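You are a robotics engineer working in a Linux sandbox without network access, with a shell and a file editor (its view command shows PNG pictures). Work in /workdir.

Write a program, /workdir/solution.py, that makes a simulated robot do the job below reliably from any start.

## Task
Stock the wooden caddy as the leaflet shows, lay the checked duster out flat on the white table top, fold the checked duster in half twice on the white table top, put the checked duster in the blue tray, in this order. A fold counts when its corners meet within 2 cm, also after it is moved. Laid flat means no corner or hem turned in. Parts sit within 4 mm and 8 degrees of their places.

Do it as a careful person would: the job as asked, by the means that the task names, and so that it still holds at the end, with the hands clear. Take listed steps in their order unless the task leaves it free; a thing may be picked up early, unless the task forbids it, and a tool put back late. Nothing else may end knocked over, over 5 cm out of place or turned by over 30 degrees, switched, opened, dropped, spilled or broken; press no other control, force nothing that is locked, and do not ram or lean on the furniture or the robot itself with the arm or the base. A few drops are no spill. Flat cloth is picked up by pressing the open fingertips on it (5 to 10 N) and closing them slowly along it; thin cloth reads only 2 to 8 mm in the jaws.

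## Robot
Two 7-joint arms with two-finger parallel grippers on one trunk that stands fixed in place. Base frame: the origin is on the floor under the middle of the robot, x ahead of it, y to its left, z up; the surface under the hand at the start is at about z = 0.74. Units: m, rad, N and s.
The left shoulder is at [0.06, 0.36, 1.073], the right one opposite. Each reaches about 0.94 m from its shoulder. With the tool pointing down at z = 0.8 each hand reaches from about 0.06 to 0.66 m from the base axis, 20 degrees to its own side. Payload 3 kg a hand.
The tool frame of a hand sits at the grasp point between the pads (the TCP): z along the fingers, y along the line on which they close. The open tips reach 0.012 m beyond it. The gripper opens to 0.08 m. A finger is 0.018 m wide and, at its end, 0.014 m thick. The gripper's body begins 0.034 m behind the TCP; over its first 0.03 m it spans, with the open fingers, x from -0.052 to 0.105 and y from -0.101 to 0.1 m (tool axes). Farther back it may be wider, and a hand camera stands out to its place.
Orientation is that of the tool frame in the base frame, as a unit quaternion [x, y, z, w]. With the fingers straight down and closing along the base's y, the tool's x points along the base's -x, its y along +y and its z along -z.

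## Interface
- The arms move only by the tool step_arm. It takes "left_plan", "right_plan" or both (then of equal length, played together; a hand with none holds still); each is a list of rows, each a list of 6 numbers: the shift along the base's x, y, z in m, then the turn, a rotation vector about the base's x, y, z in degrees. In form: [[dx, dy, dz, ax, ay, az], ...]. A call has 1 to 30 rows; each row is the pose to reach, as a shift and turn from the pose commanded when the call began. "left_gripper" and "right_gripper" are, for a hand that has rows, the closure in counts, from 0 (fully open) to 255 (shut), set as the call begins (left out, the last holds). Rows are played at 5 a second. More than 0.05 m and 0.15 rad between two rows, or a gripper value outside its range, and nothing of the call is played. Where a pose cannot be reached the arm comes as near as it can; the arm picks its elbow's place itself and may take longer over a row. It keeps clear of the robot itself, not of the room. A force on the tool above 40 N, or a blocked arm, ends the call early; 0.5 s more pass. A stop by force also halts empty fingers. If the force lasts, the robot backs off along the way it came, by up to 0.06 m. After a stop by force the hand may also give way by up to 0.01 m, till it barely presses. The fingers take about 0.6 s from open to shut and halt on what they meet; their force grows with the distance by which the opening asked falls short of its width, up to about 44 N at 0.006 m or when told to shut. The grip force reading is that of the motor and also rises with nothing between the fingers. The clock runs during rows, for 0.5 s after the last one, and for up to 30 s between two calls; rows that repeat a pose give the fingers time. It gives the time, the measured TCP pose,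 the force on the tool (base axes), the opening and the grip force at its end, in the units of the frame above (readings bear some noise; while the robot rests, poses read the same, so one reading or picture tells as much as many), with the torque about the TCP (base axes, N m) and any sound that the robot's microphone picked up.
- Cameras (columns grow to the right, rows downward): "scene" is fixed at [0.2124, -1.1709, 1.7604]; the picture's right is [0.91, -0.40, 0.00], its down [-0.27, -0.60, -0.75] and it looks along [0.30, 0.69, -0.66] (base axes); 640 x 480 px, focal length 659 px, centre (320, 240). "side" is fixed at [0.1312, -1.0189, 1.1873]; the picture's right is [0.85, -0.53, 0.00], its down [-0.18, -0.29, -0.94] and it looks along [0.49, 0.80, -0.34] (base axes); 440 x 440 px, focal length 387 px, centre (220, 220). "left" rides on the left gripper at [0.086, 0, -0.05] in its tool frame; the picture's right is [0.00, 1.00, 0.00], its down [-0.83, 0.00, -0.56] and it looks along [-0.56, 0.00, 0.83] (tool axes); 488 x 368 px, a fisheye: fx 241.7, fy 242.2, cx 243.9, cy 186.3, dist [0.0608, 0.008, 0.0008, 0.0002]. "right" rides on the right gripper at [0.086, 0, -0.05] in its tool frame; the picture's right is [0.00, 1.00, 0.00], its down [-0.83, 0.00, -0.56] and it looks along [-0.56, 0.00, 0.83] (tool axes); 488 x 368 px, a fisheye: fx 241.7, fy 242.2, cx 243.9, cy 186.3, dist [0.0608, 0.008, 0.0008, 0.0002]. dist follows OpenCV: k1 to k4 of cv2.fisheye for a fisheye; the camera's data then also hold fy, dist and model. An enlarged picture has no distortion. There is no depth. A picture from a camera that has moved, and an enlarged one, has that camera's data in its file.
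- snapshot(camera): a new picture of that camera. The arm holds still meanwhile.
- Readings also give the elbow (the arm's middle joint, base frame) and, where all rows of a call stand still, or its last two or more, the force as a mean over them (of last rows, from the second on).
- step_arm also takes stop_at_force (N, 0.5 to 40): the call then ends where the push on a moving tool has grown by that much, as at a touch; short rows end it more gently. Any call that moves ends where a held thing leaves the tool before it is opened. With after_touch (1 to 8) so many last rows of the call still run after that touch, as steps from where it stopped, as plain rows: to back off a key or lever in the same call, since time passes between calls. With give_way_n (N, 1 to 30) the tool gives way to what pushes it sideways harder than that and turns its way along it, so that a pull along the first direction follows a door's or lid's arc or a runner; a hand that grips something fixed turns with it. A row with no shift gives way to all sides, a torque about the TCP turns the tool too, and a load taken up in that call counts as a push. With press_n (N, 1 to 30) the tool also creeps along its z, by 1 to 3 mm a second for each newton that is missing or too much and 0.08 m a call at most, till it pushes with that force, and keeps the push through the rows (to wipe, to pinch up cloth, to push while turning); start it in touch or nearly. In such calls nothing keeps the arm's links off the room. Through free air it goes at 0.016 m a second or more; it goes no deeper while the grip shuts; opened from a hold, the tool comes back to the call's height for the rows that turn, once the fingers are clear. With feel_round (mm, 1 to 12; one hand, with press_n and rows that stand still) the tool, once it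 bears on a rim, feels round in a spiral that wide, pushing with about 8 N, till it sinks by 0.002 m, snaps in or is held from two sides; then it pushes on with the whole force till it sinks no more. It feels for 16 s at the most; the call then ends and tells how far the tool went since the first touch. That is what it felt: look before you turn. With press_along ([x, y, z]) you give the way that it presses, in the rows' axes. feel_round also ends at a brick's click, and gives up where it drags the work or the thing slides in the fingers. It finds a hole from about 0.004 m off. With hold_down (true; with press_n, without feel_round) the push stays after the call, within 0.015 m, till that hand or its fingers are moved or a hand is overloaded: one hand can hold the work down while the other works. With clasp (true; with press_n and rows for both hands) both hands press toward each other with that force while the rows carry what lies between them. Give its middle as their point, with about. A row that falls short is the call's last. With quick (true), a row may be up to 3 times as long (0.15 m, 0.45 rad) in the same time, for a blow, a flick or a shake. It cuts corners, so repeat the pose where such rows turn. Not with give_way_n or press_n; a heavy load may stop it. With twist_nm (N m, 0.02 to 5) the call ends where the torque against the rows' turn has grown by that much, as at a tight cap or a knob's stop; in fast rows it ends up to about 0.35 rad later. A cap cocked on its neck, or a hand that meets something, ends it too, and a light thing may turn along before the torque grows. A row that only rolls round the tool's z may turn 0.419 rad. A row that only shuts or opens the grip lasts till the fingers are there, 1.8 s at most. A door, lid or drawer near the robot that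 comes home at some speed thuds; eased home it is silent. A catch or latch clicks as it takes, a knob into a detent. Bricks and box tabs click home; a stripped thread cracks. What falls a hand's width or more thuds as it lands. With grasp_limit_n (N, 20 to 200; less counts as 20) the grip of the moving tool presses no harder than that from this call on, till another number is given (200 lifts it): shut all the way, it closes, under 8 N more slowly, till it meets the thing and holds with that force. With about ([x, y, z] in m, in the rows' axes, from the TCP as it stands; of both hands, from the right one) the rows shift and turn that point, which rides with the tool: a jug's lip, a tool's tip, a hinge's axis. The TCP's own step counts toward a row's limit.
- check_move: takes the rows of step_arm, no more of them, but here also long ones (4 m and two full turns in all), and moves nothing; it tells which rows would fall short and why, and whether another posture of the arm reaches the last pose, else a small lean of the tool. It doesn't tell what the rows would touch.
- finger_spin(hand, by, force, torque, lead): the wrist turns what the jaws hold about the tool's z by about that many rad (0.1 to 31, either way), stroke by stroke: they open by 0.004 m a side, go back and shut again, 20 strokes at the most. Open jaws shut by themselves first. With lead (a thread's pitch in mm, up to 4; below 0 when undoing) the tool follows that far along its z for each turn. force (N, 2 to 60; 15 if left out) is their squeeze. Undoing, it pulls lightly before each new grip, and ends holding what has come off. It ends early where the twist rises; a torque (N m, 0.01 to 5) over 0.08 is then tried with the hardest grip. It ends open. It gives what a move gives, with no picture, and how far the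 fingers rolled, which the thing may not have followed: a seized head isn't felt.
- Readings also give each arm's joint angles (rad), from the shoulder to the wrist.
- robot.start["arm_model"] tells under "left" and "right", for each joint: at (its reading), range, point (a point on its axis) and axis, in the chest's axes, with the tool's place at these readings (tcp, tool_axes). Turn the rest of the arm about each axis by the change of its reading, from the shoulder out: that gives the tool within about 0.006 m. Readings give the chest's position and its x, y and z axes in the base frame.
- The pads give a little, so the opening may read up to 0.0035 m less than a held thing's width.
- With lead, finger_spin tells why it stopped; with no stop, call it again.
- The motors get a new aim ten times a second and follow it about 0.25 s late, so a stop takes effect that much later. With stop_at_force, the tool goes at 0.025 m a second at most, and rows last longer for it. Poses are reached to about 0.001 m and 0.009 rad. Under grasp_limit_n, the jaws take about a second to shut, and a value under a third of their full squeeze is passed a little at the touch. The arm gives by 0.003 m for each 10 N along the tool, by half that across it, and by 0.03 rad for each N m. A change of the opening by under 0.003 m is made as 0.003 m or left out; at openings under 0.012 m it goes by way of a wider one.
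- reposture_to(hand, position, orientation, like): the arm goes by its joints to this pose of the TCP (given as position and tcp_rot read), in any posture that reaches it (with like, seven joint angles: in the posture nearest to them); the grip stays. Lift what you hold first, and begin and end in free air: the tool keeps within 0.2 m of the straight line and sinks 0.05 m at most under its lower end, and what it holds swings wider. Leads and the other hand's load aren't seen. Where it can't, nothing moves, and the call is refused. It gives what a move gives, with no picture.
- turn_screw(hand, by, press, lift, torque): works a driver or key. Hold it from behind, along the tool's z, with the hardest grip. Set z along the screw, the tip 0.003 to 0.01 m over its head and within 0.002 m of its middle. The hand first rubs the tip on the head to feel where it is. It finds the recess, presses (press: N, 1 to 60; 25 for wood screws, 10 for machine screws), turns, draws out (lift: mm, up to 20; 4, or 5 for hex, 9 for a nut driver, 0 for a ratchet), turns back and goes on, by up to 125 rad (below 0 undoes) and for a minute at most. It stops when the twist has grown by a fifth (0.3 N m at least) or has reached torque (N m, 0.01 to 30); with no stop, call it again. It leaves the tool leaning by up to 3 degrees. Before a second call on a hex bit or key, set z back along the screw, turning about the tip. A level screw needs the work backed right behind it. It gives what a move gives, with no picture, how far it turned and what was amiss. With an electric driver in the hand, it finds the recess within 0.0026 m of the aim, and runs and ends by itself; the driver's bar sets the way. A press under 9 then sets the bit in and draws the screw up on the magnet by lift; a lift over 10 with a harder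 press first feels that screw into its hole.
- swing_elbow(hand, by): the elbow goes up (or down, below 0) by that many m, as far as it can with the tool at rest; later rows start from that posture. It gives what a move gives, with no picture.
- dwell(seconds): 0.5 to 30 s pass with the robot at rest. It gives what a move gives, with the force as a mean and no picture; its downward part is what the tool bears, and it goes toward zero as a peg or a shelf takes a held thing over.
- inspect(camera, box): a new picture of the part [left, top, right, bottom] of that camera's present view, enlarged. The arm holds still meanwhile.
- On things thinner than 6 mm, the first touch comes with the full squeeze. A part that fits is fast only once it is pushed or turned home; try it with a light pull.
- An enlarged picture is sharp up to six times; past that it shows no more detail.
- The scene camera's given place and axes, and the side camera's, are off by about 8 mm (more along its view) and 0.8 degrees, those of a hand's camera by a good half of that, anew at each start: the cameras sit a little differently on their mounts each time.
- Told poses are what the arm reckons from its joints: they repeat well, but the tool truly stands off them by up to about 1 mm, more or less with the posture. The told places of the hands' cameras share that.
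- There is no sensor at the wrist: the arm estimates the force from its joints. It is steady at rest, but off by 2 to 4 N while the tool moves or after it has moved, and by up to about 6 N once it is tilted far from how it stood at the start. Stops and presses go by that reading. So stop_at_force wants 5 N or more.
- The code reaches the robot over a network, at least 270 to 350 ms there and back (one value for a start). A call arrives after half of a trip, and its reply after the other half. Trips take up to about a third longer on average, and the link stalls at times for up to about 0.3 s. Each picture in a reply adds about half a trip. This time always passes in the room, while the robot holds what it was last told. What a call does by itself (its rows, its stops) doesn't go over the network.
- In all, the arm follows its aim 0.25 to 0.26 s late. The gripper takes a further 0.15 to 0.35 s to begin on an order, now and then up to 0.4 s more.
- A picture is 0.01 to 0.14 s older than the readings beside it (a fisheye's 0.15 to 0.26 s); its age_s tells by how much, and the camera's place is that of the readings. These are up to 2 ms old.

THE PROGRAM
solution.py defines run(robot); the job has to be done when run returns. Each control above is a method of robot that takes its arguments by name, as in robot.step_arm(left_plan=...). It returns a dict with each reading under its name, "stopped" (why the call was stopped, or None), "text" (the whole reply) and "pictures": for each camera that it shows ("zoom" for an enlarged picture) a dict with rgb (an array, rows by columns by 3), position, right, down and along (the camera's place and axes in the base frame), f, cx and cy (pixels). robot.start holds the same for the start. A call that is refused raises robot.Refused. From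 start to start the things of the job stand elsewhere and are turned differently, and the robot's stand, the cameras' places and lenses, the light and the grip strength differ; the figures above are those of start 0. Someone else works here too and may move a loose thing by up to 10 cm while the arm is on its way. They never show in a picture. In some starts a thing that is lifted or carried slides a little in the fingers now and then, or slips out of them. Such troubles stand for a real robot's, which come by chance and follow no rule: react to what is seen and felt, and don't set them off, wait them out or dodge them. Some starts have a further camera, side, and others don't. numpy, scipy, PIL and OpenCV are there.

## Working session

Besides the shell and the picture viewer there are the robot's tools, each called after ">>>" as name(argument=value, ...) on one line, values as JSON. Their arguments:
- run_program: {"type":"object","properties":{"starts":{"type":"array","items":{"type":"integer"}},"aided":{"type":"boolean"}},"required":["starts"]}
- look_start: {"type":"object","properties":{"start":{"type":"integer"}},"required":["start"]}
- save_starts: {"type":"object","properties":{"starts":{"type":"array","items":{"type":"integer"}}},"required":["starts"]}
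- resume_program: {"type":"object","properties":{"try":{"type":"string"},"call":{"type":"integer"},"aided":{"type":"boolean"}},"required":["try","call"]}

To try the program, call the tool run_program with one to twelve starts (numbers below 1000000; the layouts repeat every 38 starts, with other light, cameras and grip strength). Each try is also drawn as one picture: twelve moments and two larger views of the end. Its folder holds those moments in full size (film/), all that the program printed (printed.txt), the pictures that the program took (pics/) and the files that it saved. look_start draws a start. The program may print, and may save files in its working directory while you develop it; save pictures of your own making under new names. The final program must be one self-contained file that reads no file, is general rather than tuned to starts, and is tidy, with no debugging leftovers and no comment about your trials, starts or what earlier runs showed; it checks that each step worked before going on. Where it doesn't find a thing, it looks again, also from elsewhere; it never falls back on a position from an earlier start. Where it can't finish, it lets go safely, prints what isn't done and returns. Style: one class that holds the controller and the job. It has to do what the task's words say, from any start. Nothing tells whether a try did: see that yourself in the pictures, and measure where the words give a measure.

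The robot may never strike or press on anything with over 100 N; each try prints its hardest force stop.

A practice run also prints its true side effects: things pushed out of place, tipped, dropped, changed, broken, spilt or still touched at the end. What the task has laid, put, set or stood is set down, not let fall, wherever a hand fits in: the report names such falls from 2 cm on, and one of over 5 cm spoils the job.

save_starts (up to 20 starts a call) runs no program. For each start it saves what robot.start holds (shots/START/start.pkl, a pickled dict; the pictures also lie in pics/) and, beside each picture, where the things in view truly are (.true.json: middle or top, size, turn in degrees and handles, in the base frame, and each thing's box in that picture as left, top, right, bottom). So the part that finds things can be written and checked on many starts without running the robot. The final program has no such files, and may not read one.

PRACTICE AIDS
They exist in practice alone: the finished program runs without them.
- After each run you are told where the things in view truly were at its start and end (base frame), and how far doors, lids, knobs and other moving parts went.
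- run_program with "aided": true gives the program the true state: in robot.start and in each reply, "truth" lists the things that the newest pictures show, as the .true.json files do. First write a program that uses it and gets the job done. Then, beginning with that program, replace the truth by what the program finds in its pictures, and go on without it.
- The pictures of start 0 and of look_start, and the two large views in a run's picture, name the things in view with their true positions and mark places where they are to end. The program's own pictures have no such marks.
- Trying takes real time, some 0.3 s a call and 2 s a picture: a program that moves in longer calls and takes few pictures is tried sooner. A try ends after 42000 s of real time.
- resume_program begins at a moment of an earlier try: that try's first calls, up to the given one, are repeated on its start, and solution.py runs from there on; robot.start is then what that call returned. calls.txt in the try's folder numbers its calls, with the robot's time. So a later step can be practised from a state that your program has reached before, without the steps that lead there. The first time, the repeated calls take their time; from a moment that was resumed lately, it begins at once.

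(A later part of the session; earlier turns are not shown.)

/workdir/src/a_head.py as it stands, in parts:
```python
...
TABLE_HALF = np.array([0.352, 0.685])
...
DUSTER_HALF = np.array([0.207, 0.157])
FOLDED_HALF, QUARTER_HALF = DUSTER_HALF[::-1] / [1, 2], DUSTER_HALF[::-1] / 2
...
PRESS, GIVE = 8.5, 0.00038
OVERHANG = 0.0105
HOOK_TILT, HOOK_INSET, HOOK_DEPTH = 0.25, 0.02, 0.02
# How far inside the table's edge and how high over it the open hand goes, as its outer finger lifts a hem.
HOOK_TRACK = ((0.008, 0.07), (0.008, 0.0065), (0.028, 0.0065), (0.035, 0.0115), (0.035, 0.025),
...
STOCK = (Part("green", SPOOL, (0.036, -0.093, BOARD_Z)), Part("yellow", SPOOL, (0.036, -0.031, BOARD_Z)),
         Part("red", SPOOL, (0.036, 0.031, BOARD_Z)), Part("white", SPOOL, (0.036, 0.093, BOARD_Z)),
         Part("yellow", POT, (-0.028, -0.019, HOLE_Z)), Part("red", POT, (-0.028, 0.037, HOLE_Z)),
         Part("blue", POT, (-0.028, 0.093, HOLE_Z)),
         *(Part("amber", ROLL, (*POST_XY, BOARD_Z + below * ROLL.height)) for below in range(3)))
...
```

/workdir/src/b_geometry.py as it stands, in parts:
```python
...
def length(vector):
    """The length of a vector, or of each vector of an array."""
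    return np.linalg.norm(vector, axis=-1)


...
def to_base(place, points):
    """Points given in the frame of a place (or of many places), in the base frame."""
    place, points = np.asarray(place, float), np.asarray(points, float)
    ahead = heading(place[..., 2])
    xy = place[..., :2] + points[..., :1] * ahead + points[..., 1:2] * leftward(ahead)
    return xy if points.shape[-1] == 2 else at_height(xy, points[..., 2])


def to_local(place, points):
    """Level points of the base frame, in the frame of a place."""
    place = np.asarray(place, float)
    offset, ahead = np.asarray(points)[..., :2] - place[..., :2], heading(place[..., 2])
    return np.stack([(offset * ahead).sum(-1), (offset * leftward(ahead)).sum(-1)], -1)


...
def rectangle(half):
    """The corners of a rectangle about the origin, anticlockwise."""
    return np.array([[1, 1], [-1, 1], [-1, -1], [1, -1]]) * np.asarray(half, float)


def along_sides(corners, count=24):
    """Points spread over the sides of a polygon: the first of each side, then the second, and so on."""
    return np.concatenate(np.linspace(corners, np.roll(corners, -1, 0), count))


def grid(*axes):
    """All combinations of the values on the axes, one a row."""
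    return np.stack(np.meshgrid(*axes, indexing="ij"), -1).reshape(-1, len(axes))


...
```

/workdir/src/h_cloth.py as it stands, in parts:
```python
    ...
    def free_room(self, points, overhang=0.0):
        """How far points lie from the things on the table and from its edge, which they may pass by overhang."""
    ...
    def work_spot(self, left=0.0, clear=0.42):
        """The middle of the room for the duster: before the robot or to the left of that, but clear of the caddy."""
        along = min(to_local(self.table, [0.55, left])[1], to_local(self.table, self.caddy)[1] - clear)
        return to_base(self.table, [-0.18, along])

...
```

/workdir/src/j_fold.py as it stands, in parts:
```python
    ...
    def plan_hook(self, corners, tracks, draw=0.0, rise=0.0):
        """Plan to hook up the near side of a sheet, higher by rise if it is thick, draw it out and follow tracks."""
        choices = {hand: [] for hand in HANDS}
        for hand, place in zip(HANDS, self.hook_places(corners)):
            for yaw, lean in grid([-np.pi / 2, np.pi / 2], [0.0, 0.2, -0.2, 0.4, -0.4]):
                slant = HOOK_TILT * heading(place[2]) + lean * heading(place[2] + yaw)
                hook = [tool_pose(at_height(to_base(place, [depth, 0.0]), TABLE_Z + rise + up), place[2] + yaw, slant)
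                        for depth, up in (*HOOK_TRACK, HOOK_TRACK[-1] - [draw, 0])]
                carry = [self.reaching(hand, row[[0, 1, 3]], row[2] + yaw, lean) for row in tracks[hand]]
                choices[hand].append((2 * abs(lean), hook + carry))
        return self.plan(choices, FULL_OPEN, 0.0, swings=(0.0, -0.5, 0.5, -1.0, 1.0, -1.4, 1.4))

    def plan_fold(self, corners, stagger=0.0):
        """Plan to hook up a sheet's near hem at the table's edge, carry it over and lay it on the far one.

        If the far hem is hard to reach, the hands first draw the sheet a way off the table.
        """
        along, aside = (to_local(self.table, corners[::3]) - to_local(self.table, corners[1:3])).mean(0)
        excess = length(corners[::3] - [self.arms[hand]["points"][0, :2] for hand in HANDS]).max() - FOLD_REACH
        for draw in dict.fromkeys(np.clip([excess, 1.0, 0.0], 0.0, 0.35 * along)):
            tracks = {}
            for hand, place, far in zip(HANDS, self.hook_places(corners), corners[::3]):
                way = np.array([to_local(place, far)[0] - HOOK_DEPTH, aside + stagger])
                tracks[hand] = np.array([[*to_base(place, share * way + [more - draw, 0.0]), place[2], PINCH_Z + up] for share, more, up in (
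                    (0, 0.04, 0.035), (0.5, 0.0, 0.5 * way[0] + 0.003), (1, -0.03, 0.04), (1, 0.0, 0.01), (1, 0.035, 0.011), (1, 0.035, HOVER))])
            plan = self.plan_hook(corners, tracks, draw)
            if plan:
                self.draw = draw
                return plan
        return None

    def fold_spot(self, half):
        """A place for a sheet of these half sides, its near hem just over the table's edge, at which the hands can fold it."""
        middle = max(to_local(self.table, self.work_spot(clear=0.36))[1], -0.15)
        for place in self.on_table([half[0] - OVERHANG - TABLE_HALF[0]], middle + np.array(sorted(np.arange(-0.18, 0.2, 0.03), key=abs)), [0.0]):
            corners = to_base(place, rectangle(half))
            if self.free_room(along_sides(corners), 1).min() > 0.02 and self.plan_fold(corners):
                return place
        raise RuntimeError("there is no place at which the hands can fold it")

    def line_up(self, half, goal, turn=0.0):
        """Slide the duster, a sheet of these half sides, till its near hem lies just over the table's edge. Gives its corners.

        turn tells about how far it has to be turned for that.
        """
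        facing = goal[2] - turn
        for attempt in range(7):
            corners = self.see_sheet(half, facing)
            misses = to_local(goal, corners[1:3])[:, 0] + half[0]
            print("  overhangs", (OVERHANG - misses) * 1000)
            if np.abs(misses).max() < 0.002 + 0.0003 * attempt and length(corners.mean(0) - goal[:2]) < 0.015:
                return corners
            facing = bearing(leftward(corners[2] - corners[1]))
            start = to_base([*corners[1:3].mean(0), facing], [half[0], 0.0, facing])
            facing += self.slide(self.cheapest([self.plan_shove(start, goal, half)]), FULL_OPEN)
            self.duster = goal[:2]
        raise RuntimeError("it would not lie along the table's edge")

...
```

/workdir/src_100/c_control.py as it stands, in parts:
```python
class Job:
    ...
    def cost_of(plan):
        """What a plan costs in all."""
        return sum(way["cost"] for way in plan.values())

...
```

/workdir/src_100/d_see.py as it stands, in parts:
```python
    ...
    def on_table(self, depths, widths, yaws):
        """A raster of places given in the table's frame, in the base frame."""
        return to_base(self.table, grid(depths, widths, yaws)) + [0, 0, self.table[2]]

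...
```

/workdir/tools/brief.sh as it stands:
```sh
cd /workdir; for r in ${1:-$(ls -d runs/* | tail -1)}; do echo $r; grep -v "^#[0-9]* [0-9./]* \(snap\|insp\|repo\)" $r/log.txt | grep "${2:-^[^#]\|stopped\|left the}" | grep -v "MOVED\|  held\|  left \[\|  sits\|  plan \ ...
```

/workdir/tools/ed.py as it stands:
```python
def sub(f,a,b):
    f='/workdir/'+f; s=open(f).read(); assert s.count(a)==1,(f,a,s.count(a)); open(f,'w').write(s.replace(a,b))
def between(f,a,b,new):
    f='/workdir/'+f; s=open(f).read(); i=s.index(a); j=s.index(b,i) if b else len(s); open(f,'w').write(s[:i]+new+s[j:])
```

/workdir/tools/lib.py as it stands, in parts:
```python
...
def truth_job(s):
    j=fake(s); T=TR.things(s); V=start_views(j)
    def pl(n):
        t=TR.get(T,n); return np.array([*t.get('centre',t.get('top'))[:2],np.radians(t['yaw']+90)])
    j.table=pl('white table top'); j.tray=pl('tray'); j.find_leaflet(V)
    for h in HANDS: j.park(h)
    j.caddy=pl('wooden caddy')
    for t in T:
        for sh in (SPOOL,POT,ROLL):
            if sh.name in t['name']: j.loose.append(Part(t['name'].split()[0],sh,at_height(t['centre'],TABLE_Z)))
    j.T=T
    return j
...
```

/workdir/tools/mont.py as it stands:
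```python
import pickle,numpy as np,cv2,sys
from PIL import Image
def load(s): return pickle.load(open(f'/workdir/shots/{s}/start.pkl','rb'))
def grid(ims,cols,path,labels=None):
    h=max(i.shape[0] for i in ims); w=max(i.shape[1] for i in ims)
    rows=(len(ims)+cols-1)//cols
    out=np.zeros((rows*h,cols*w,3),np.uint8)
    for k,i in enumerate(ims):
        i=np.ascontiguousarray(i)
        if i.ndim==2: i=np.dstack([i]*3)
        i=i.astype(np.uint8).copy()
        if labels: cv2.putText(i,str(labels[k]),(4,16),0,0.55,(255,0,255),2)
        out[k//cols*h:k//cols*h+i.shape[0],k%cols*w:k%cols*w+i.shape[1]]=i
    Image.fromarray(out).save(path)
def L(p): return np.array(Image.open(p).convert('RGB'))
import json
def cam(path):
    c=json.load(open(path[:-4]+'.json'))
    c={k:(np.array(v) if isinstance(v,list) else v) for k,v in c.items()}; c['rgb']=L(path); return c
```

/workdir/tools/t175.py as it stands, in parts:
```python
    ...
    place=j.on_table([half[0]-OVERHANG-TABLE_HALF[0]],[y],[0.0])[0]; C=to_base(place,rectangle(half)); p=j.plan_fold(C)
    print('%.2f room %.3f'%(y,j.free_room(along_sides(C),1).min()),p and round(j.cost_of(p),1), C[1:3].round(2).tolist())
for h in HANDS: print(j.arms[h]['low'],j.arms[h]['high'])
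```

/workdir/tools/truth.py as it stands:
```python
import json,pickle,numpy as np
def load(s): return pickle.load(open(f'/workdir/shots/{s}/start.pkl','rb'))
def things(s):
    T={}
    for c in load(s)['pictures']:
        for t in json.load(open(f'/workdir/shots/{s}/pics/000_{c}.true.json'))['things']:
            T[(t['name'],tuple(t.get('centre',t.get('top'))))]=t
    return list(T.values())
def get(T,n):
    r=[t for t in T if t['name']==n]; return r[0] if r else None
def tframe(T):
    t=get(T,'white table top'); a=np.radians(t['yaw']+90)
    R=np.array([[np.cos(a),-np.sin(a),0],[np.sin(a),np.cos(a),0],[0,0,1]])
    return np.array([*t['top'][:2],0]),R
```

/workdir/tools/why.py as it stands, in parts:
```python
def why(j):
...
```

```bash
cd /workdir && cat > /tmp/e4.py <<'EOF'
exec(open('tools/ed.py').read())
f='src/j_fold.py'
sub(f,"np.clip([excess, 1.0, 0.0], 0.0, 0.35 * along)","np.clip([excess, max(excess, 0.0) + 0.04, max(excess, 0.0) + 0.08, 1.0, 0.0], 0.0, 0.35 * along)")
sub(f,"grid([-np.pi / 2, np.pi / 2], [0.0, 0.2, -0.2, 0.4, -0.4]):","grid([-np.pi / 2, np.pi / 2], np.arange(-3, 4) * 0.2):")
sub(f,"choices[hand].append((2 * abs(lean), hook + carry))","choices[hand].append((2 * abs(lean) + 4 * lean ** 2, hook + carry))")
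EOF
python3 /tmp/e4.py; cat > tools/feas4.py <<'EOF'
from lib import *
import sys
def one(s):
    j=truth_job(s); j.loose=[]; j.seated=list(STOCK); j.tray=j.on_table([-0.15],[-0.54],[0.0])[0]; out=['%2d'%s]
    E=np.array([*to_base(j.table,[-TABLE_HALF[0],0]),j.table[2]]); out+=[to_local(E,[0,0]).round(2)]
    mid=max(to_local(j.table,j.work_spot(clear=0.36))[1],-0.15)
    for H in (DUSTER_HALF,FOLDED_HALF):
        o=''
        for y in mid+np.arange(-0.18,0.2,0.03):
            C=to_base(j.on_table([H[0]-OVERHANG-TABLE_HALF[0]],[y],[0.0])[0],rectangle(H))
            if j.free_room(along_sides(C),1).min()<0.02: o+='  #'; continue
            p=j.plan_fold(C); o+='  .' if not p else ' %d%s'%(max(abs(w['index']%7-3) for w in p.values()),'abcdefghijklmnopq'[int(j.draw*100)])
        out+=['|',o]
    print(*out,flush=True)
for s in map(int,sys.argv[1:]): one(s)
EOF
cd tools; export OMP_NUM_THREADS=1; (python3 feas4.py 16 18 20 23 24 29 31 36 > /tmp/a.txt & python3 feas4.py 2 3 8 10 11 15 28 33 37 > /tmp/b.txt; wait); cat /tmp/a.txt /tmp/b.txt
```

```text
16 [-0.33  0.02] |   .  . 3e 3d 0c 1b 0b 2a  #  #  #  #  # |   .  . 2a 2a 1a 2a 1a 1a 2a 1e  #  #  #
18 [-0.32  0.01] |   # 2a 2a 1a 1a 1a 1a 1a  #  #  #  #  # |  2a 2a 1a 2a 2a 2a 2a 2a 1a 1e  #  #  #
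20 [-0.31  0.06] |  2a 2a 2a 1a 1a 1a 0a 1a  #  #  #  #  # |  2a 2a 2a 2a 2a 3a 2a 2a 3a 1i  #  #  #
23 [-0.3   0.07] |   .  .  .  .  .  . 3a 2a  #  #  #  #  # |   .  .  .  .  . 2a 2a 3a 3a 3a  #  #  #
24 [-0.33  0.04] |   .  . 3a 3c 2b 1a 1a 1a  #  #  #  #  # |   .  . 2a 2a 1a 3a 1a 1a 3a 2e  #  #  #
29 [-0.32  0.13] |  3m 3k 3i 1a 1a 1a 1a 3a  #  #  #  #  # |   . 3g  . 2a 2a  . 2a 2a 3a 3a  #  #  #
31 [-0.31  0.07] |   .  .  . 1a 3a 3a 3i 2i  #  #  #  #  # |   .  .  .  . 2a 2a 2a 2a 3a 3i  #  #  #
36 [-0.33 -0.04] |   #  #  # 0a 0a 0a 0a 0a 1a 0a 1b 1c 3d |   #  # 1a 1a 1a 1a 1a 1a 1a 1a 2a 2a 2a
 2 [-0.44  0.05] |  0j 0j 0j 0i 0j 0j 0j 0j 0k 0k 1l 1m  # |  1d 1b 1a 1a 1a 1a 1a 1b 1b 1c 1d 2e 2f
 3 [-0.44  0.13] |  2n 2m 1k 0j 0h 0g 0f 0e  #  #  #  #  # |  1i 1h 1f 1d 1b 1a 1a 1a 2a 2a  #  #  #
 8 [-0.48  0.  ] |  2o 2n 0m 0l 0k 0j 0i 0i 0i  #  #  #  # |  1h 1g 1e 1d 1c 1b 1a 1a 1b 1c 2d  #  #
10 [-0.44  0.04] |   .  .  .  .  .  .  .  .  #  #  #  #  # |   .  .  .  .  .  .  . 2k 2k 1k  #  #  #
11 [-0.42  0.03] |   .  .  . 3l 1k 1j 0j 0i  #  #  #  #  # |  2i 2h 2f 2e 2d 1c 1a 1a 1a 1k  #  #  #
15 [-0.45 -0.  ] |  2o 1n 1l 2k 1j 0i 0h 0g  #  #  #  #  # |  2i 1h 1f 1e 1c 1b 1a 1a 2a 2a  #  #  #
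28 [-0.45  0.05] |  1o 2o 2o 1m 2l 2k 0j 0i  #  #  #  #  # |  2k 2j 2h 1g 1e 1d 1c 1b 2a 2a  #  #  #
33 [-0.48  0.07] |   # 2o 2o 2o 2o 2n 1l 0k  #  #  #  #  # |  1k 1k 1k 1j 1i 1g 1f 1d 2c 2b  #  #  #
37 [-0.43  0.12] |   #  # 1o 1o 1o 1m 2l 2j  #  #  #  #  # |   .  . 2k 2k 2j 2h 1f 1e 1c 1e  #  #  #
```

```bash
cd /workdir && cat > tools/t10.py <<'EOF'
from lib import *
exec(open('why.py').read())
for s in range(38):
    T=TR.things(s); t=TR.get(T,'white table top'); t0=np.array([*t.get('centre',t.get('top'))[:2],np.radians(t['yaw']+90)]); E=np.array([*to_base(t0,[-TABLE_HALF[0],0]),t0[2]])
    c=TR.get(T,'wooden caddy'); l=TR.get(T,'leaflet')
    print(s,'yaw %.2f'%t0[2],'robot',to_local(E,[0,0]).round(2),'L',to_local(E,[0.06,0.36]).round(2),'R',to_local(E,[0.06,-0.36]).round(2),'caddy',to_local(E,c['centre']).round(2),round(c['yaw']-t['yaw']),'%.2f'%length(np.subtract(c['centre'][:2],[0.06,0.36])),'leaf',to_local(E,l['centre']).round(2))
j=truth_job(10); j.loose=[]; j.seated=list(STOCK); j.tray=j.on_table([-0.15],[-0.54],[0.0])[0]; why(j)
for y in (-0.12,-0.06):
    place=j.on_table([DUSTER_HALF[0]-OVERHANG-TABLE_HALF[0]],[y],[0.0])[0]; C=to_base(place,rectangle(DUSTER_HALF)); p=j.plan_fold(C)
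    print('%.2f room %.3f'%(y,j.free_room(along_sides(C),1).min()),p and round(j.cost_of(p),1), C.round(2).tolist())
EOF
cd tools; python3 t10.py | sed 's/np.int64//g'
```

```text
Traceback (most recent call last):
  File "/workdir/tools/t10.py", line 6, in <module>
    print(s,'yaw %.2f'%t0[2],'robot',to_local(E,[0,0]).round(2),'L',to_local(E,[0.06,0.36]).round(2),'R',to_local(E,[0.06,-0.36]).round(2),'caddy',to_local(E,c['centre']).round(2),round(c['yaw']-t['yaw']),'%.2f'%length(np.subtract(c['centre'][:2],[0.06,0.36])),'leaf',to_local(E,l['centre']).round(2))
                                                                                                                                                                                                                                                                                       ~^^^^^^^^^^
TypeError: 'NoneType' object is not subscriptable
```

```bash
cd /workdir/tools; sed -i "s/,'leaf',to_local(E,l\['centre'\]).round(2))/)/" t10.py; python3 t10.py | sed 's/np.int64//g'
```

```text
0 yaw 0.03 robot [-0.37  0.12] L [-0.29  0.48] R [-0.32 -0.24] caddy [0.3  0.32] 2 0.62
1 yaw -0.17 robot [-0.39 -0.  ] L [-0.39  0.36] R [-0.27 -0.35] caddy [0.31 0.36] 176 0.70
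2 yaw 0.21 robot [-0.44  0.05] L [-0.31  0.39] R [-0.46 -0.31] caddy [0.3  0.41] 0 0.61
3 yaw 0.07 robot [-0.44  0.13] L [-0.36  0.48] R [-0.41 -0.24] caddy [0.35 0.37] 9 0.71
4 yaw 0.03 robot [-0.41  0.1 ] L [-0.34  0.46] R [-0.37 -0.26] caddy [0.3  0.36] 11 0.65
5 yaw 0.12 robot [-0.35  0.09] L [-0.24  0.44] R [-0.33 -0.28] caddy [0.29 0.39] 1 0.54
6 yaw -0.19 robot [-0.39  0.02] L [-0.4   0.38] R [-0.26 -0.32] caddy [0.35 0.41] -13 0.75
7 yaw -0.03 robot [-0.36  0.11] L [-0.31  0.47] R [-0.29 -0.25] caddy [0.29 0.37] 4 0.61
8 yaw -0.05 robot [-0.48  0.  ] L [-0.44  0.37] R [-0.4  -0.35] caddy [0.33 0.42] 5 0.77
9 yaw -0.17 robot [-0.37 -0.14] L [-0.37  0.23] R [-0.25 -0.48] caddy [0.3  0.41] 0 0.70
10 yaw -0.58 robot [-0.44  0.04] L [-0.58  0.38] R [-0.19 -0.23] caddy [0.31 0.41] -11 0.90
11 yaw -0.19 robot [-0.42  0.03] L [-0.43  0.4 ] R [-0.3  -0.31] caddy [0.3 0.4] -1 0.73
12 yaw -0.14 robot [-0.38  0.01] L [-0.37  0.37] R [-0.27 -0.34] caddy [0.35 0.34] -6 0.72
13 yaw 0.23 robot [-0.38  0.07] L [-0.24  0.41] R [-0.4  -0.29] caddy [0.36 0.39] 3 0.59
14 yaw -0.23 robot [-0.37  0.03] L [-0.39  0.39] R [-0.23 -0.31] caddy [0.35 0.42] 2 0.73
15 yaw -0.05 robot [-0.45 -0.  ] L [-0.41  0.36] R [-0.37 -0.36] caddy [0.31 0.32] 5 0.72
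16 yaw -0.24 robot [-0.33  0.02] L [-0.36  0.38] R [-0.19 -0.32] caddy [0.3  0.42] 181 0.66
17 yaw 0.09 robot [-0.39  0.09] L [-0.3   0.45] R [-0.36 -0.27] caddy [0.33 0.35] 10 0.64
18 yaw 0.07 robot [-0.32  0.01] L [-0.23  0.37] R [-0.28 -0.35] caddy [0.28 0.28] 175 0.52
19 yaw 0.21 robot [-0.39  0.12] L [-0.26  0.46] R [-0.41 -0.24] caddy [0.31 0.27] 8 0.59
20 yaw 0.05 robot [-0.31  0.06] L [-0.24  0.42] R [-0.27 -0.3 ] caddy [0.31 0.36] 5 0.55
21 yaw -0.05 robot [-0.39 -0.01] L [-0.35  0.35] R [-0.31 -0.37] caddy [0.28 0.35] 177 0.64
22 yaw -0.10 robot [-0.42  0.02] L [-0.4   0.38] R [-0.33 -0.33] caddy [0.36 0.4 ] 5 0.76
23 yaw -0.12 robot [-0.3   0.07] L [-0.29  0.44] R [-0.2  -0.28] caddy [0.35 0.34] 175 0.64
24 yaw -0.19 robot [-0.33  0.04] L [-0.34  0.41] R [-0.2 -0.3] caddy [0.36 0.42] -3 0.70
25 yaw -0.26 robot [-0.37 -0.03] L [-0.41  0.34] R [-0.22 -0.36] caddy [0.29 0.45] 3 0.71
26 yaw -0.12 robot [-0.34 -0.26] L [-0.32  0.1 ] R [-0.24 -0.61] caddy [0.37 0.39] 2 0.75
27 yaw 0.21 robot [-0.4  -0.11] L [-0.27  0.23] R [-0.42 -0.47] caddy [0.31 0.41] -14 0.60
28 yaw -0.07 robot [-0.45  0.05] L [-0.42  0.41] R [-0.37 -0.3 ] caddy [0.33 0.34] -1 0.75
29 yaw -0.07 robot [-0.32  0.13] L [-0.28  0.49] R [-0.23 -0.23] caddy [0.32 0.3 ] 157 0.64
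30 yaw -0.16 robot [-0.37  0.1 ] L [-0.36  0.47] R [-0.25 -0.24] caddy [0.31 0.41] 0 0.67
31 yaw -0.09 robot [-0.31  0.07] L [-0.28  0.44] R [-0.22 -0.28] caddy [0.32 0.35] 6 0.61
32 yaw 0.07 robot [-0.39  0.04] L [-0.3  0.4] R [-0.36 -0.32] caddy [0.28 0.45] 0 0.59
33 yaw 0.00 robot [-0.48  0.07] L [-0.42  0.43] R [-0.42 -0.29] caddy [0.32 0.29] -1 0.75
34 yaw 0.23 robot [-0.35  0.04] L [-0.21  0.37] R [-0.37 -0.33] caddy [0.33 0.39] -7 0.54
35 yaw 0.21 robot [-0.4  0.1] L [-0.26  0.44] R [-0.41 -0.27] caddy [0.31 0.3 ] 185 0.59
36 yaw 0.21 robot [-0.33 -0.04] L [-0.2  0.3] R [-0.35 -0.4 ] caddy [0.3  0.43] -2 0.52
37 yaw 0.00 robot [-0.43  0.12] L [-0.37  0.48] R [-0.37 -0.24] caddy [0.36 0.26] -1 0.76
   why False left reach stops at 25/29 [ 0.55 -0.39  0.76] right reach stops at 0/29 [ 0.21 -0.49  0.81]
   why False left reach stops at 18/25 [ 0.58 -0.41  0.87] right reach stops at 0/25 [ 0.21 -0.49  0.81]
-0.12 room 0.145 None [[0.7, -0.46], [0.36, -0.24], [0.19, -0.5], [0.53, -0.73]]
   why False left reach stops at 27/30 [ 0.62 -0.36  0.76] right reach stops at 0/30 [ 0.24 -0.44  0.81]
   why False left reach stops at 18/25 [ 0.62 -0.36  0.87] right reach stops at 0/25 [ 0.24 -0.44  0.81]
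-0.06 room 0.101 None [[0.74, -0.41], [0.39, -0.19], [0.22, -0.45], [0.57, -0.68]]
```

```bash
cd /workdir && cat > /tmp/e5.py <<'EOF'
exec(open('tools/ed.py').read())
f='src/j_fold.py'
between(f,"        middle = max(to_local(self.table, self.work_spot(clear=0.36))","    def line_up",'''        middle, spots = max(to_local(self.table, self.work_spot(clear=0.36))[1], -0.15), {}
        for place in self.on_table([half[0] - OVERHANG - TABLE_HALF[0]], middle + SIDESTEPS, [0.0]):
            corners = to_base(place, rectangle(half))
            plan = self.free_room(along_sides(corners), 1).min() > 0.02 and self.plan_fold(corners)
            if plan:
                spots[self.cost_of(plan)] = place
                if min(spots) < 1.6:
                    break
        if not spots:
            raise RuntimeError("there is no place at which the hands can fold it")
        return spots[min(spots)]

''')
sub(f,"middle + np.array(sorted(np.arange(-0.18, 0.2, 0.03), key=abs))","middle + SIDESTEPS")
sub('src/a_head.py',"OVERHANG = 0.0105\n","OVERHANG = 0.0105\nSIDESTEPS = 0.03 * np.array(sorted(range(-6, 7), key=abs))\n")
EOF
python3 /tmp/e5.py; cat src/f_stock.py
```

```text
    # ------------------------------------------------------------ stocking the caddy

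    def plan_handling(self, hand, held, parts, spins, without=None, gaps=(0.0,)):
        """Plan the way straight down from carrying height to where a part rests as one of parts.

        held is the part's pose in the tool frame, spins are the turns about its axis to choose from.
        Where the hand does not fit, the way may end short by one of gaps. Ways that were blocked cost more.
        """
        choices = []
        for part in parts:
            lift = max(CARRY_Z - hull_of(part, 0.0)[:, 2].min(), 0.05)
            for spin, short in grid(spins, gaps):
                low = pose_of(part) @ upright((0, 0, 0), spin) @ np.linalg.inv(held)
                if low[2, 2] < -0.5:
                    blocked = sum((np.abs(low - pose) < [0.3, 0.3, 0.3, 0.03]).all() for pose in self.blocked)
                    choices.append((150 * short + 3 * abs(low[2, 1]) + 3 * blocked,
                                    [shifted(low, up) for up in (lift, short + 0.03, short)]))
        obstacles = [*self.obstacles(without), block(self.table, TABLE_HALF, TABLE_Z - 0.001)]
        return self.plan({hand: choices}, 2 * part.shape.radius + JAW_PLAY, 0.002, obstacles) if choices else None

    def plan_seating(self, hand, held, step):
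        """Plan the way of a held part down into its seat."""
        gaps = (0.0, 0.006, 0.011, 0.015) if step.shape is ROLL else (0.0, 0.005)
        return self.plan_handling(hand, held, [step._replace(spot=to_base(self.caddy, step.spot))], SPINS, gaps=gaps)

    def plan_standing(self, hand, held, step):
        """Plan the way of a held part down to stand on a free spot."""
        return self.plan_handling(hand, held, [step._replace(spot=self.free_spot())], SPINS, gaps=(0.0, 0.017))

    def plan_laying(self, hand, held, step):
        """Plan the way of a held part down to lie on a free spot, end on to the table's edge."""
        middle = self.free_spot() + [0, 0, step.shape.radius]
        parts = [step._replace(spot=middle - axis * step.shape.height / 2, axis=axis)
                 for axis in circle([0, 0, 0], 1, 24) if axis[:2] @ heading(self.table[2]) < -0.9]
        return self.plan_handling(hand, held, parts, (0.0, np.pi))

    def free_spot(self):
        """A spot of the table with room about it, in easy reach of both hands."""
        spots = self.on_table(np.arange(-0.26, 0.1, 0.02), np.arange(-0.5, 0.6, 0.02), [0.0])[:, :2]
        inland = 0.7 * (TABLE_HALF - np.abs(to_local(self.table, spots))).min(1)
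        room = np.min([inland, *(side_gap(obstacle, spots) for obstacle in self.obstacles())], 0)
        strain = sum(np.maximum(np.abs(length(spots - self.arms[hand]["points"][0, :2]) - 0.55) - 0.1, 0) for hand in HANDS)
        return at_height(spots[np.argmax(np.minimum(room, 0.15) - 0.3 * strain)], TABLE_Z)

    def plan_pick(self, part, step):
        """Plan to take a part so that it can be seated or, failing that, be set down for a better grip.

        Gives the plan, the part's pose in the tool frame, and the planner for putting it down.
        """
        shape, grips, picks = part.shape, [], {}
        if stands(part):
            ends = (self.plan_seating, self.plan_standing)
            for lean in (0.0, 0.25, -0.25, 0.38, 0.5, -0.5, 0.62, -0.62, 0.75):
                grips.append((2 * abs(lean), tool_pose([0, 0, shape.grip], 0.0, (lean, 0.0))))
        else:
            ends = (self.plan_standing, self.plan_laying)
            for lean in np.outer([0.0, 0.3, 0.6, 0.7, 0.8, 1.57, 2.35, 2.45, 2.55], [1, -1]).ravel()[1:]:
                along = shape.height / 2 + 0.6 * np.cos(lean) * (shape.grip - shape.height / 2)
                grips.append((abs(abs(lean) - np.arccos(np.clip(part.axis[2], -1, 1))),
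                              tool_pose([0, 0, along], 0.0, (lean, 0.0))))
        versions = [part, flipped(part)] if shape.bore and not stands(part) else [part]
        for end in ends:
            best, least = None, np.inf
            for key, ((cost, grip), hand) in enumerate(itertools.product(grips, HANDS)):
                cost, held = cost + length(part.spot[:2] - self.arms[hand]["points"][0, :2]), np.linalg.inv(grip)
                if cost < least and key not in picks:
                    picks[key] = self.plan_handling(hand, held, versions, SPINS, without=part)
                put = cost < least and picks[key] and end(hand, held, step)
                if put and cost + picks[key][hand]["cost"] + put[hand]["cost"] < least:
                    best, least = (picks[key], held, end), cost + picks[key][hand]["cost"] + put[hand]["cost"]
            if best:
                return best
        raise RuntimeError("no hand can get at it")

    def locate(self, step, mishap):
        """A loose part of the sort that a step needs. After a mishap it is sought about that spot first."""
        known = [part for part in self.loose if part[:2] == step[:2]]
        if known and mishap is None:
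            return min(known, key=lambda part: (stands(part), length(part.spot - self.free_spot())))
        for offset in (None, 0.0, 0.06, -0.06) if mishap is not None else (0.0, 0.06, -0.06):
            if offset is None:
                views = [view for view in [self.look_at(mishap, 0.3, slant=0.2)] if view is not None]
                for view in views:
                    self.follow_caddy(view)
            else:
                views = self.survey(offset)
                self.take_stock(views)
                self.loose = [part for part in self.loose if part[:2] != step[:2]]
            for spot in self.stray_spots(views, step.colour) if views else ():
                part = self.examine(step, spot)
                if part is not None:
                    self.loose = [other for other in self.loose if length(middle_of(other) - middle_of(part)) > 0.03]
                    self.loose.append(part)
                    self.find_parts(views)
                    return part
        raise RuntimeError("it was not found")

    def holds(self, hand, shape):
        """Whether the jaws stand as wide as a part."""
        return abs(self.opening(hand) - 2 * shape.radius + 0.003) < 0.0065

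    def pick_part(self, part, plan, held, sure=False):
        """Take up a part as planned. Gives its pose in the tool frame, or None if it seems to have been moved."""
        (hand, way), = plan.items()
        self.take_up(plan)
        if not sure:
            self.find_parts([self.look(hand)])
        shifts = [now.spot - part.spot for now in self.loose if now[:2] == part[:2]]
        if not shifts or length(shifts).min() > 0.005:
            return None
        top, near, low = (shifted(pose, level=min(shifts, key=length)) for pose in way["path"])
        self.move({hand: [top, near]}, opening=2 * part.shape.radius + JAW_PLAY)
        self.loose = [other for other in self.loose if length(middle_of(other) - middle_of(part)) > 0.012]
        if self.move({hand: [low]}, step=0.005, stop_at_force=8) and self.aim[hand][2, 3] > low[2, 3] + 0.004:
            self.blocked.append(low)
            raise RuntimeError("the fingers met something on the way down")
        self.set_jaws([hand], 0.0, grasp_limit_n=30)
        if not self.holds(hand, part.shape):
            self.release(hand, part.shape)
            raise RuntimeError("the fingers did not close on it")
        held = np.linalg.inv(self.pose(hand)) @ low @ held
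        held[1, 3] = 0.0
        shell = [circle([0, 0, up], part.shape.radius - 0.007, 8) for up in (0.007, part.shape.height - 0.007)]
        self.load[hand] = np.insert(transform(held, np.vstack(shell)), 3, 0.009, 1)
        self.move({hand: [near, top]}, step=0.025)
        return held

    def follow_caddy(self, view):
        """The caddy's exact pose in a view that shows it, also if it has been moved; else None."""
        pose = self.fit_caddy(view)
        if pose is None:
            nearby = self.caddy + grid(*[np.arange(-0.12, 0.13, 0.015)] * 2, np.arange(-0.75, 0.8, 0.15))
            pose = self.fit_caddy(view) if self.find_caddy([view], nearby) else None
        return pose

    def held_pose(self, view, shape, held):
        """The pose of a held part in the tool frame, as the camera of that hand sees it; it may have slid."""
        whole, expected = dict(view, image=view["whole"]), view["tool"] @ held
        steady, share = self.fit_part(whole, shape, expected, (0.002, 0.002, 0, 0, 0, 0))
        slid, slid_share = self.fit_part(whole, shape, expected, (0.004, 0.002, 0.004, 0, 0.1, 0), (14, 10, 6, 4, 2))
        print("  held", (np.linalg.inv(expected) @ steady)[:2, 3] * 1000, round(share, 2), (np.linalg.inv(expected) @ slid)[:3, 3] * 1000, np.degrees(slid[:2, 2]), round(slid_share, 2))
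        return np.linalg.inv(view["tool"]) @ (slid if slid_share > max(share + 0.25, 0.55) else steady)

    def insert(self, hand, held, seat, mouth, short):
        """Lower a held part through the mouth of its seat, feeling for it if need be. Tells whether it went in."""
        for _ in range(3):
            miss = at_height(seat, mouth + 0.004) - (self.pose(hand) @ held)[:3, 3]
            if length(miss[:2]) < 0.001 and abs(miss[2]) < 0.003:
                break
            self.move({hand: [shifted(self.aim[hand], up, miss) for up in (0.0, miss[2])]}, 0.025, settle=1)
        for again in (False, True):
            if again and (self.pose(hand) @ held)[2, 3] > mouth - 0.003:
                self.move({hand: [self.aim[hand]]}, settle=2, press_n=8, feel_round=4, press_along=[0, 0, -1])
            sink = (self.pose(hand) @ held)[2, 3] - seat[2] - short
            self.move({hand: [shifted(self.aim[hand], -sink)]}, 0.005, stop_at_force=7 + 7 * again)
            print("  left", ((self.pose(hand) @ held)[:3, 3] - seat) * 1000, short)
            if (self.pose(hand) @ held)[2, 3] < seat[2] + short + 0.005:
                return True
        return False

    def carry(self, hand, shape, plan):
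        """Carry a held part to the start of a plan."""
        if plan is None:
            raise RuntimeError("the hand cannot put it there")
        self.take_up(plan)
        if not self.holds(hand, shape):
            raise RuntimeError("it slipped from the fingers")

    def seat_part(self, hand, held, step):
        """Set a held part in its seat, let go, and see that it sits there."""
        for attempt in range(4):
            plan, planned = self.plan_seating(hand, held, step), to_base(self.caddy, step.spot)
            self.carry(hand, step.shape, plan)
            view, before = self.look(hand), held
            self.note_held(view, held, step)
            caddy, held = self.follow_caddy(view), self.held_pose(view, step.shape, held)
            if caddy is None and attempt % 2 == 0:
                self.take_stock(self.survey())
                continue
            caddy = upright([*self.caddy[:2], 0.0], self.caddy[2]) if caddy is None else caddy
            if length(transform(caddy, step.spot) - planned) < 0.008 and length(turn_between(before, held)) < 0.07:
                top, _, low = plan[hand]["path"]
                short = max((low @ before)[2, 3] - step.spot[2], 0.0)
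                if self.insert(hand, held, transform(caddy, step.spot), step.shape.mouth, short):
                    break
                self.move({hand: [shifted(self.aim[hand], top[2, 3] - self.aim[hand][2, 3])]}, 0.02)
        else:
            raise RuntimeError("it would not go into its seat")
        self.release(hand, step.shape)
        if not self.sits(self.look(hand), step):
            raise RuntimeError("it does not sit in its place")

    def sits(self, view, step):
        """Whether a view shows the top of a step's part just where it belongs."""
        self.fit_caddy(view)
        shape, seat = step.shape, upright(to_base(self.caddy, step.spot))
        strokes = np.vstack([rim([0, 0, shape.height], radius) for radius in (shape.radius, shape.bore) if radius])
        pose, share = fit_edges(view, strokes, seat, (0.002, 0.002, 0, 0, 0, 0))
        face = transform(pose, circle([0, 0, shape.height], shape.radius - 0.004))
        filled = np.nan_to_num(sample(view, face, tint(view["whole"], step.colour))).mean()
        print("  sits", (pose - seat)[:2, 3] * 1000, share, filled)
        return (share > 0.28 or shape is ROLL) and filled > 0.25 and length((pose - seat)[:2, 3]) < 0.0035

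    def set_down(self, hand, held, step, planner):
        """Set a held part down on the table, where the planner finds room."""
        plan = planner(hand, held, step)
        self.carry(hand, step.shape, plan)
        _, near, low = plan[hand]["path"]
        self.move({hand: [near, shifted(low, 0.012)]}, 0.025)
        self.move({hand: [shifted(low, -0.002)]}, 0.004, stop_at_force=6)
        self.release(hand, step.shape)
        rest = low @ held
        self.loose.append(step._replace(spot=rest[:3, 3], axis=rest[:3, 2]))

    def release(self, hand, shape):
        """Let go of a part and rise clear of it."""
        self.set_jaws([hand], 2 * shape.radius + JAW_PLAY)
        self.load[hand] = np.empty((0, 4))
        self.rise(hand)

    def rise(self, hand):
        """Take a hand straight up till it is over all the things on the table."""
        if self.aim[hand][2, 3] < CARRY_Z + 0.03:
            self.move({hand: [shifted(self.aim[hand], CARRY_Z + 0.04 - self.aim[hand][2, 3])]}, 0.03)

    def stock_part(self, step):
        """Bring a part into its seat: regrip it where need be, and seek it again after a mishap."""
        mishap, doubted = None, np.zeros(3)
        for _ in range(12):
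            part, hand = self.locate(step, mishap), None
            if part.axis[2] > 0.99 and length(part.spot - to_base(self.caddy, step.spot)) < 0.004:
                self.loose = [other for other in self.loose if other is not part]
                break
            plan, held, end = self.plan_pick(part, step)
            (hand,), mishap = plan, None
            print("  plan", hand, end.__name__, np.degrees(np.arccos(-held[2, 2])))
            try:
                held = self.pick_part(part, plan, held, sure=length(part.spot - doubted) < 0.005)
                if held is None:
                    doubted = part.spot
                    self.loose = [other for other in self.loose if length(other.spot - part.spot) > 0.003]
                    mishap = part.spot if self.missing(*step[:2]) > 0 else None
                elif step.shape is POT and stands(part) and self.opening(hand) < 2 * POT.rims[0][0] + 0.0005:
                    self.turn_over(hand, part)
                elif end == self.plan_seating:
                    self.seat_part(hand, held, step)
                    break
                else:
                    self.set_down(hand, held, step, end)
            except RuntimeError as trouble:
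                print(f"Trouble with the {step.colour} {step.shape.name}: {trouble}")
                self.note_trouble(step)
                if len(self.load[hand]) and self.holds(hand, step.shape):
                    self.rise(hand)
                    self.set_down(hand, held, step, self.plan_standing if end == self.plan_seating else end)
                else:
                    self.load[hand], mishap = np.empty((0, 4)), self.aim[hand][:3, 3]
                    self.rise(hand)
                    self.set_jaws([hand], FULL_OPEN)
        else:
            raise RuntimeError("it kept going astray")
        self.seated.append(step)

    def turn_over(self, hand, part):
        """Put back a pot whose slim end has shown that it stands on its lid, so that it can be turned."""
        self.move({hand: [shifted(self.aim[hand], TABLE_Z + POT.grip + 0.012 - self.aim[hand][2, 3])]}, 0.025)
        self.move({hand: [shifted(self.aim[hand], -0.014)]}, 0.004, stop_at_force=6)
        self.release(hand, POT)
        self.loose.append(flipped(part))
```

```bash
cd /workdir && for s in 154 163 177; do echo == $s; grep -v "^#" runs/094_start$s/log.txt | grep -v "^  held\|^  sits\|^  plan\|^  left\|^    \|^  File" | cut -c1-190 | tail -32; done
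```

```text
== 154
  MOVED yellow sleeving spool [0.484, 0.337, 0.762] [0.444, 0.369, 0.762] 147.0 147.0 tilt 0
  MOVED yellow sleeving spool [0.444, 0.369, 0.762] [0.413, 0.395, 0.762] 147.0 150.0 tilt 0
Trouble with the yellow spool: the fingers did not close on it
  TRUTH [([0.413, 0.395, 0.762], 0)]
  stray spot [0.4128 0.3999 0.768 ] 0.9427050318753301
  STRAY TRUTH [([0.413, 0.395, 0.762], 0)]
  stray [0.4126 0.3946 0.7633] [ 0.022  -0.0336 -0.9992] [0.9759 0.9753 0.9745 0.9743]
  MOVED yellow terminal pot [0.631, 0.483, 0.786] [0.631, 0.482, 0.77] 5.0 5.0 tilt 0
Trouble with the red pot: stopped in row 4 (left hand): the held thing left the tool; the commanded pose is now the measured one
  TRUTH [([0.628, 0.538, 0.771], 66)]
  stray spot [0.6448 0.5399 0.768 ] 0.46736102731837403
  STRAY TRUTH [([0.628, 0.538, 0.771], 66)]
  stray [0.6271 0.5383 0.7708] [0.9026 0.1865 0.3881] [0.5369 0.5298 0.5281 0.5272]
  stray spot [0.6448 0.5439 0.768 ] 0.3509273845444604
  STRAY TRUTH [([0.628, 0.538, 0.771], 66)]
  stray [0.6268 0.5383 0.771 ] [0.898  0.1948 0.3945] [0.544  0.5423 0.5376 0.5355]
  stray spot [0.6448 0.5439 0.768 ] 0.44246252891712934
  STRAY TRUTH [([0.628, 0.538, 0.771], 66)]
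  stray [0.6265 0.5382 0.7705] [0.9019 0.1712 0.3966] [0.5505 0.5489 0.5481 0.5437]
  stray spot [0.6448 0.5479 0.768 ] 0.3014992790227456
  STRAY TRUTH [([0.628, 0.538, 0.771], 66)]
  stray [0.6273 0.5386 0.771 ] [0.9096 0.179  0.3749] [0.572  0.5685 0.5684 0.5683]
Traceback (most recent call last):
RuntimeError: it was not found

The above exception was the direct cause of the following exception:

Traceback (most recent call last):
RuntimeError: the red pot: it was not found
== 163
Traceback (most recent call last):
RuntimeError: no hand can get at it

The above exception was the direct cause of the following exception:

Traceback (most recent call last):
RuntimeError: the yellow pot: no hand can get at it
== 177
Trouble with the white spool: stopped in row 5 (left hand): the held thing left the tool; the commanded pose is now the measured one
  TRUTH [([0.673, 0.431, 0.762], 0)]
  stray spot [0.6728 0.4281 0.768 ] 0.9999999999999996
  STRAY TRUTH [([0.673, 0.431, 0.762], 0)]
  stray [0.6715 0.4318 0.7608] [ 0.0242 -0.0556  0.9982] [0.7282 0.7275 0.7264 0.726 ]
  MOVED red terminal pot [0.75, 0.323, 0.787] [0.75, 0.324, 0.77] -61.0 -61.0 tilt 0
  MOVED blue terminal pot [0.766, 0.378, 0.786] [0.766, 0.378, 0.771] -2.0 -2.0 tilt 1
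Traceback (most recent call last):
RuntimeError: no hand can get at it

The above exception was the direct cause of the following exception:

Traceback (most recent call last):
RuntimeError: the amber tape roll: no hand can get at it
```

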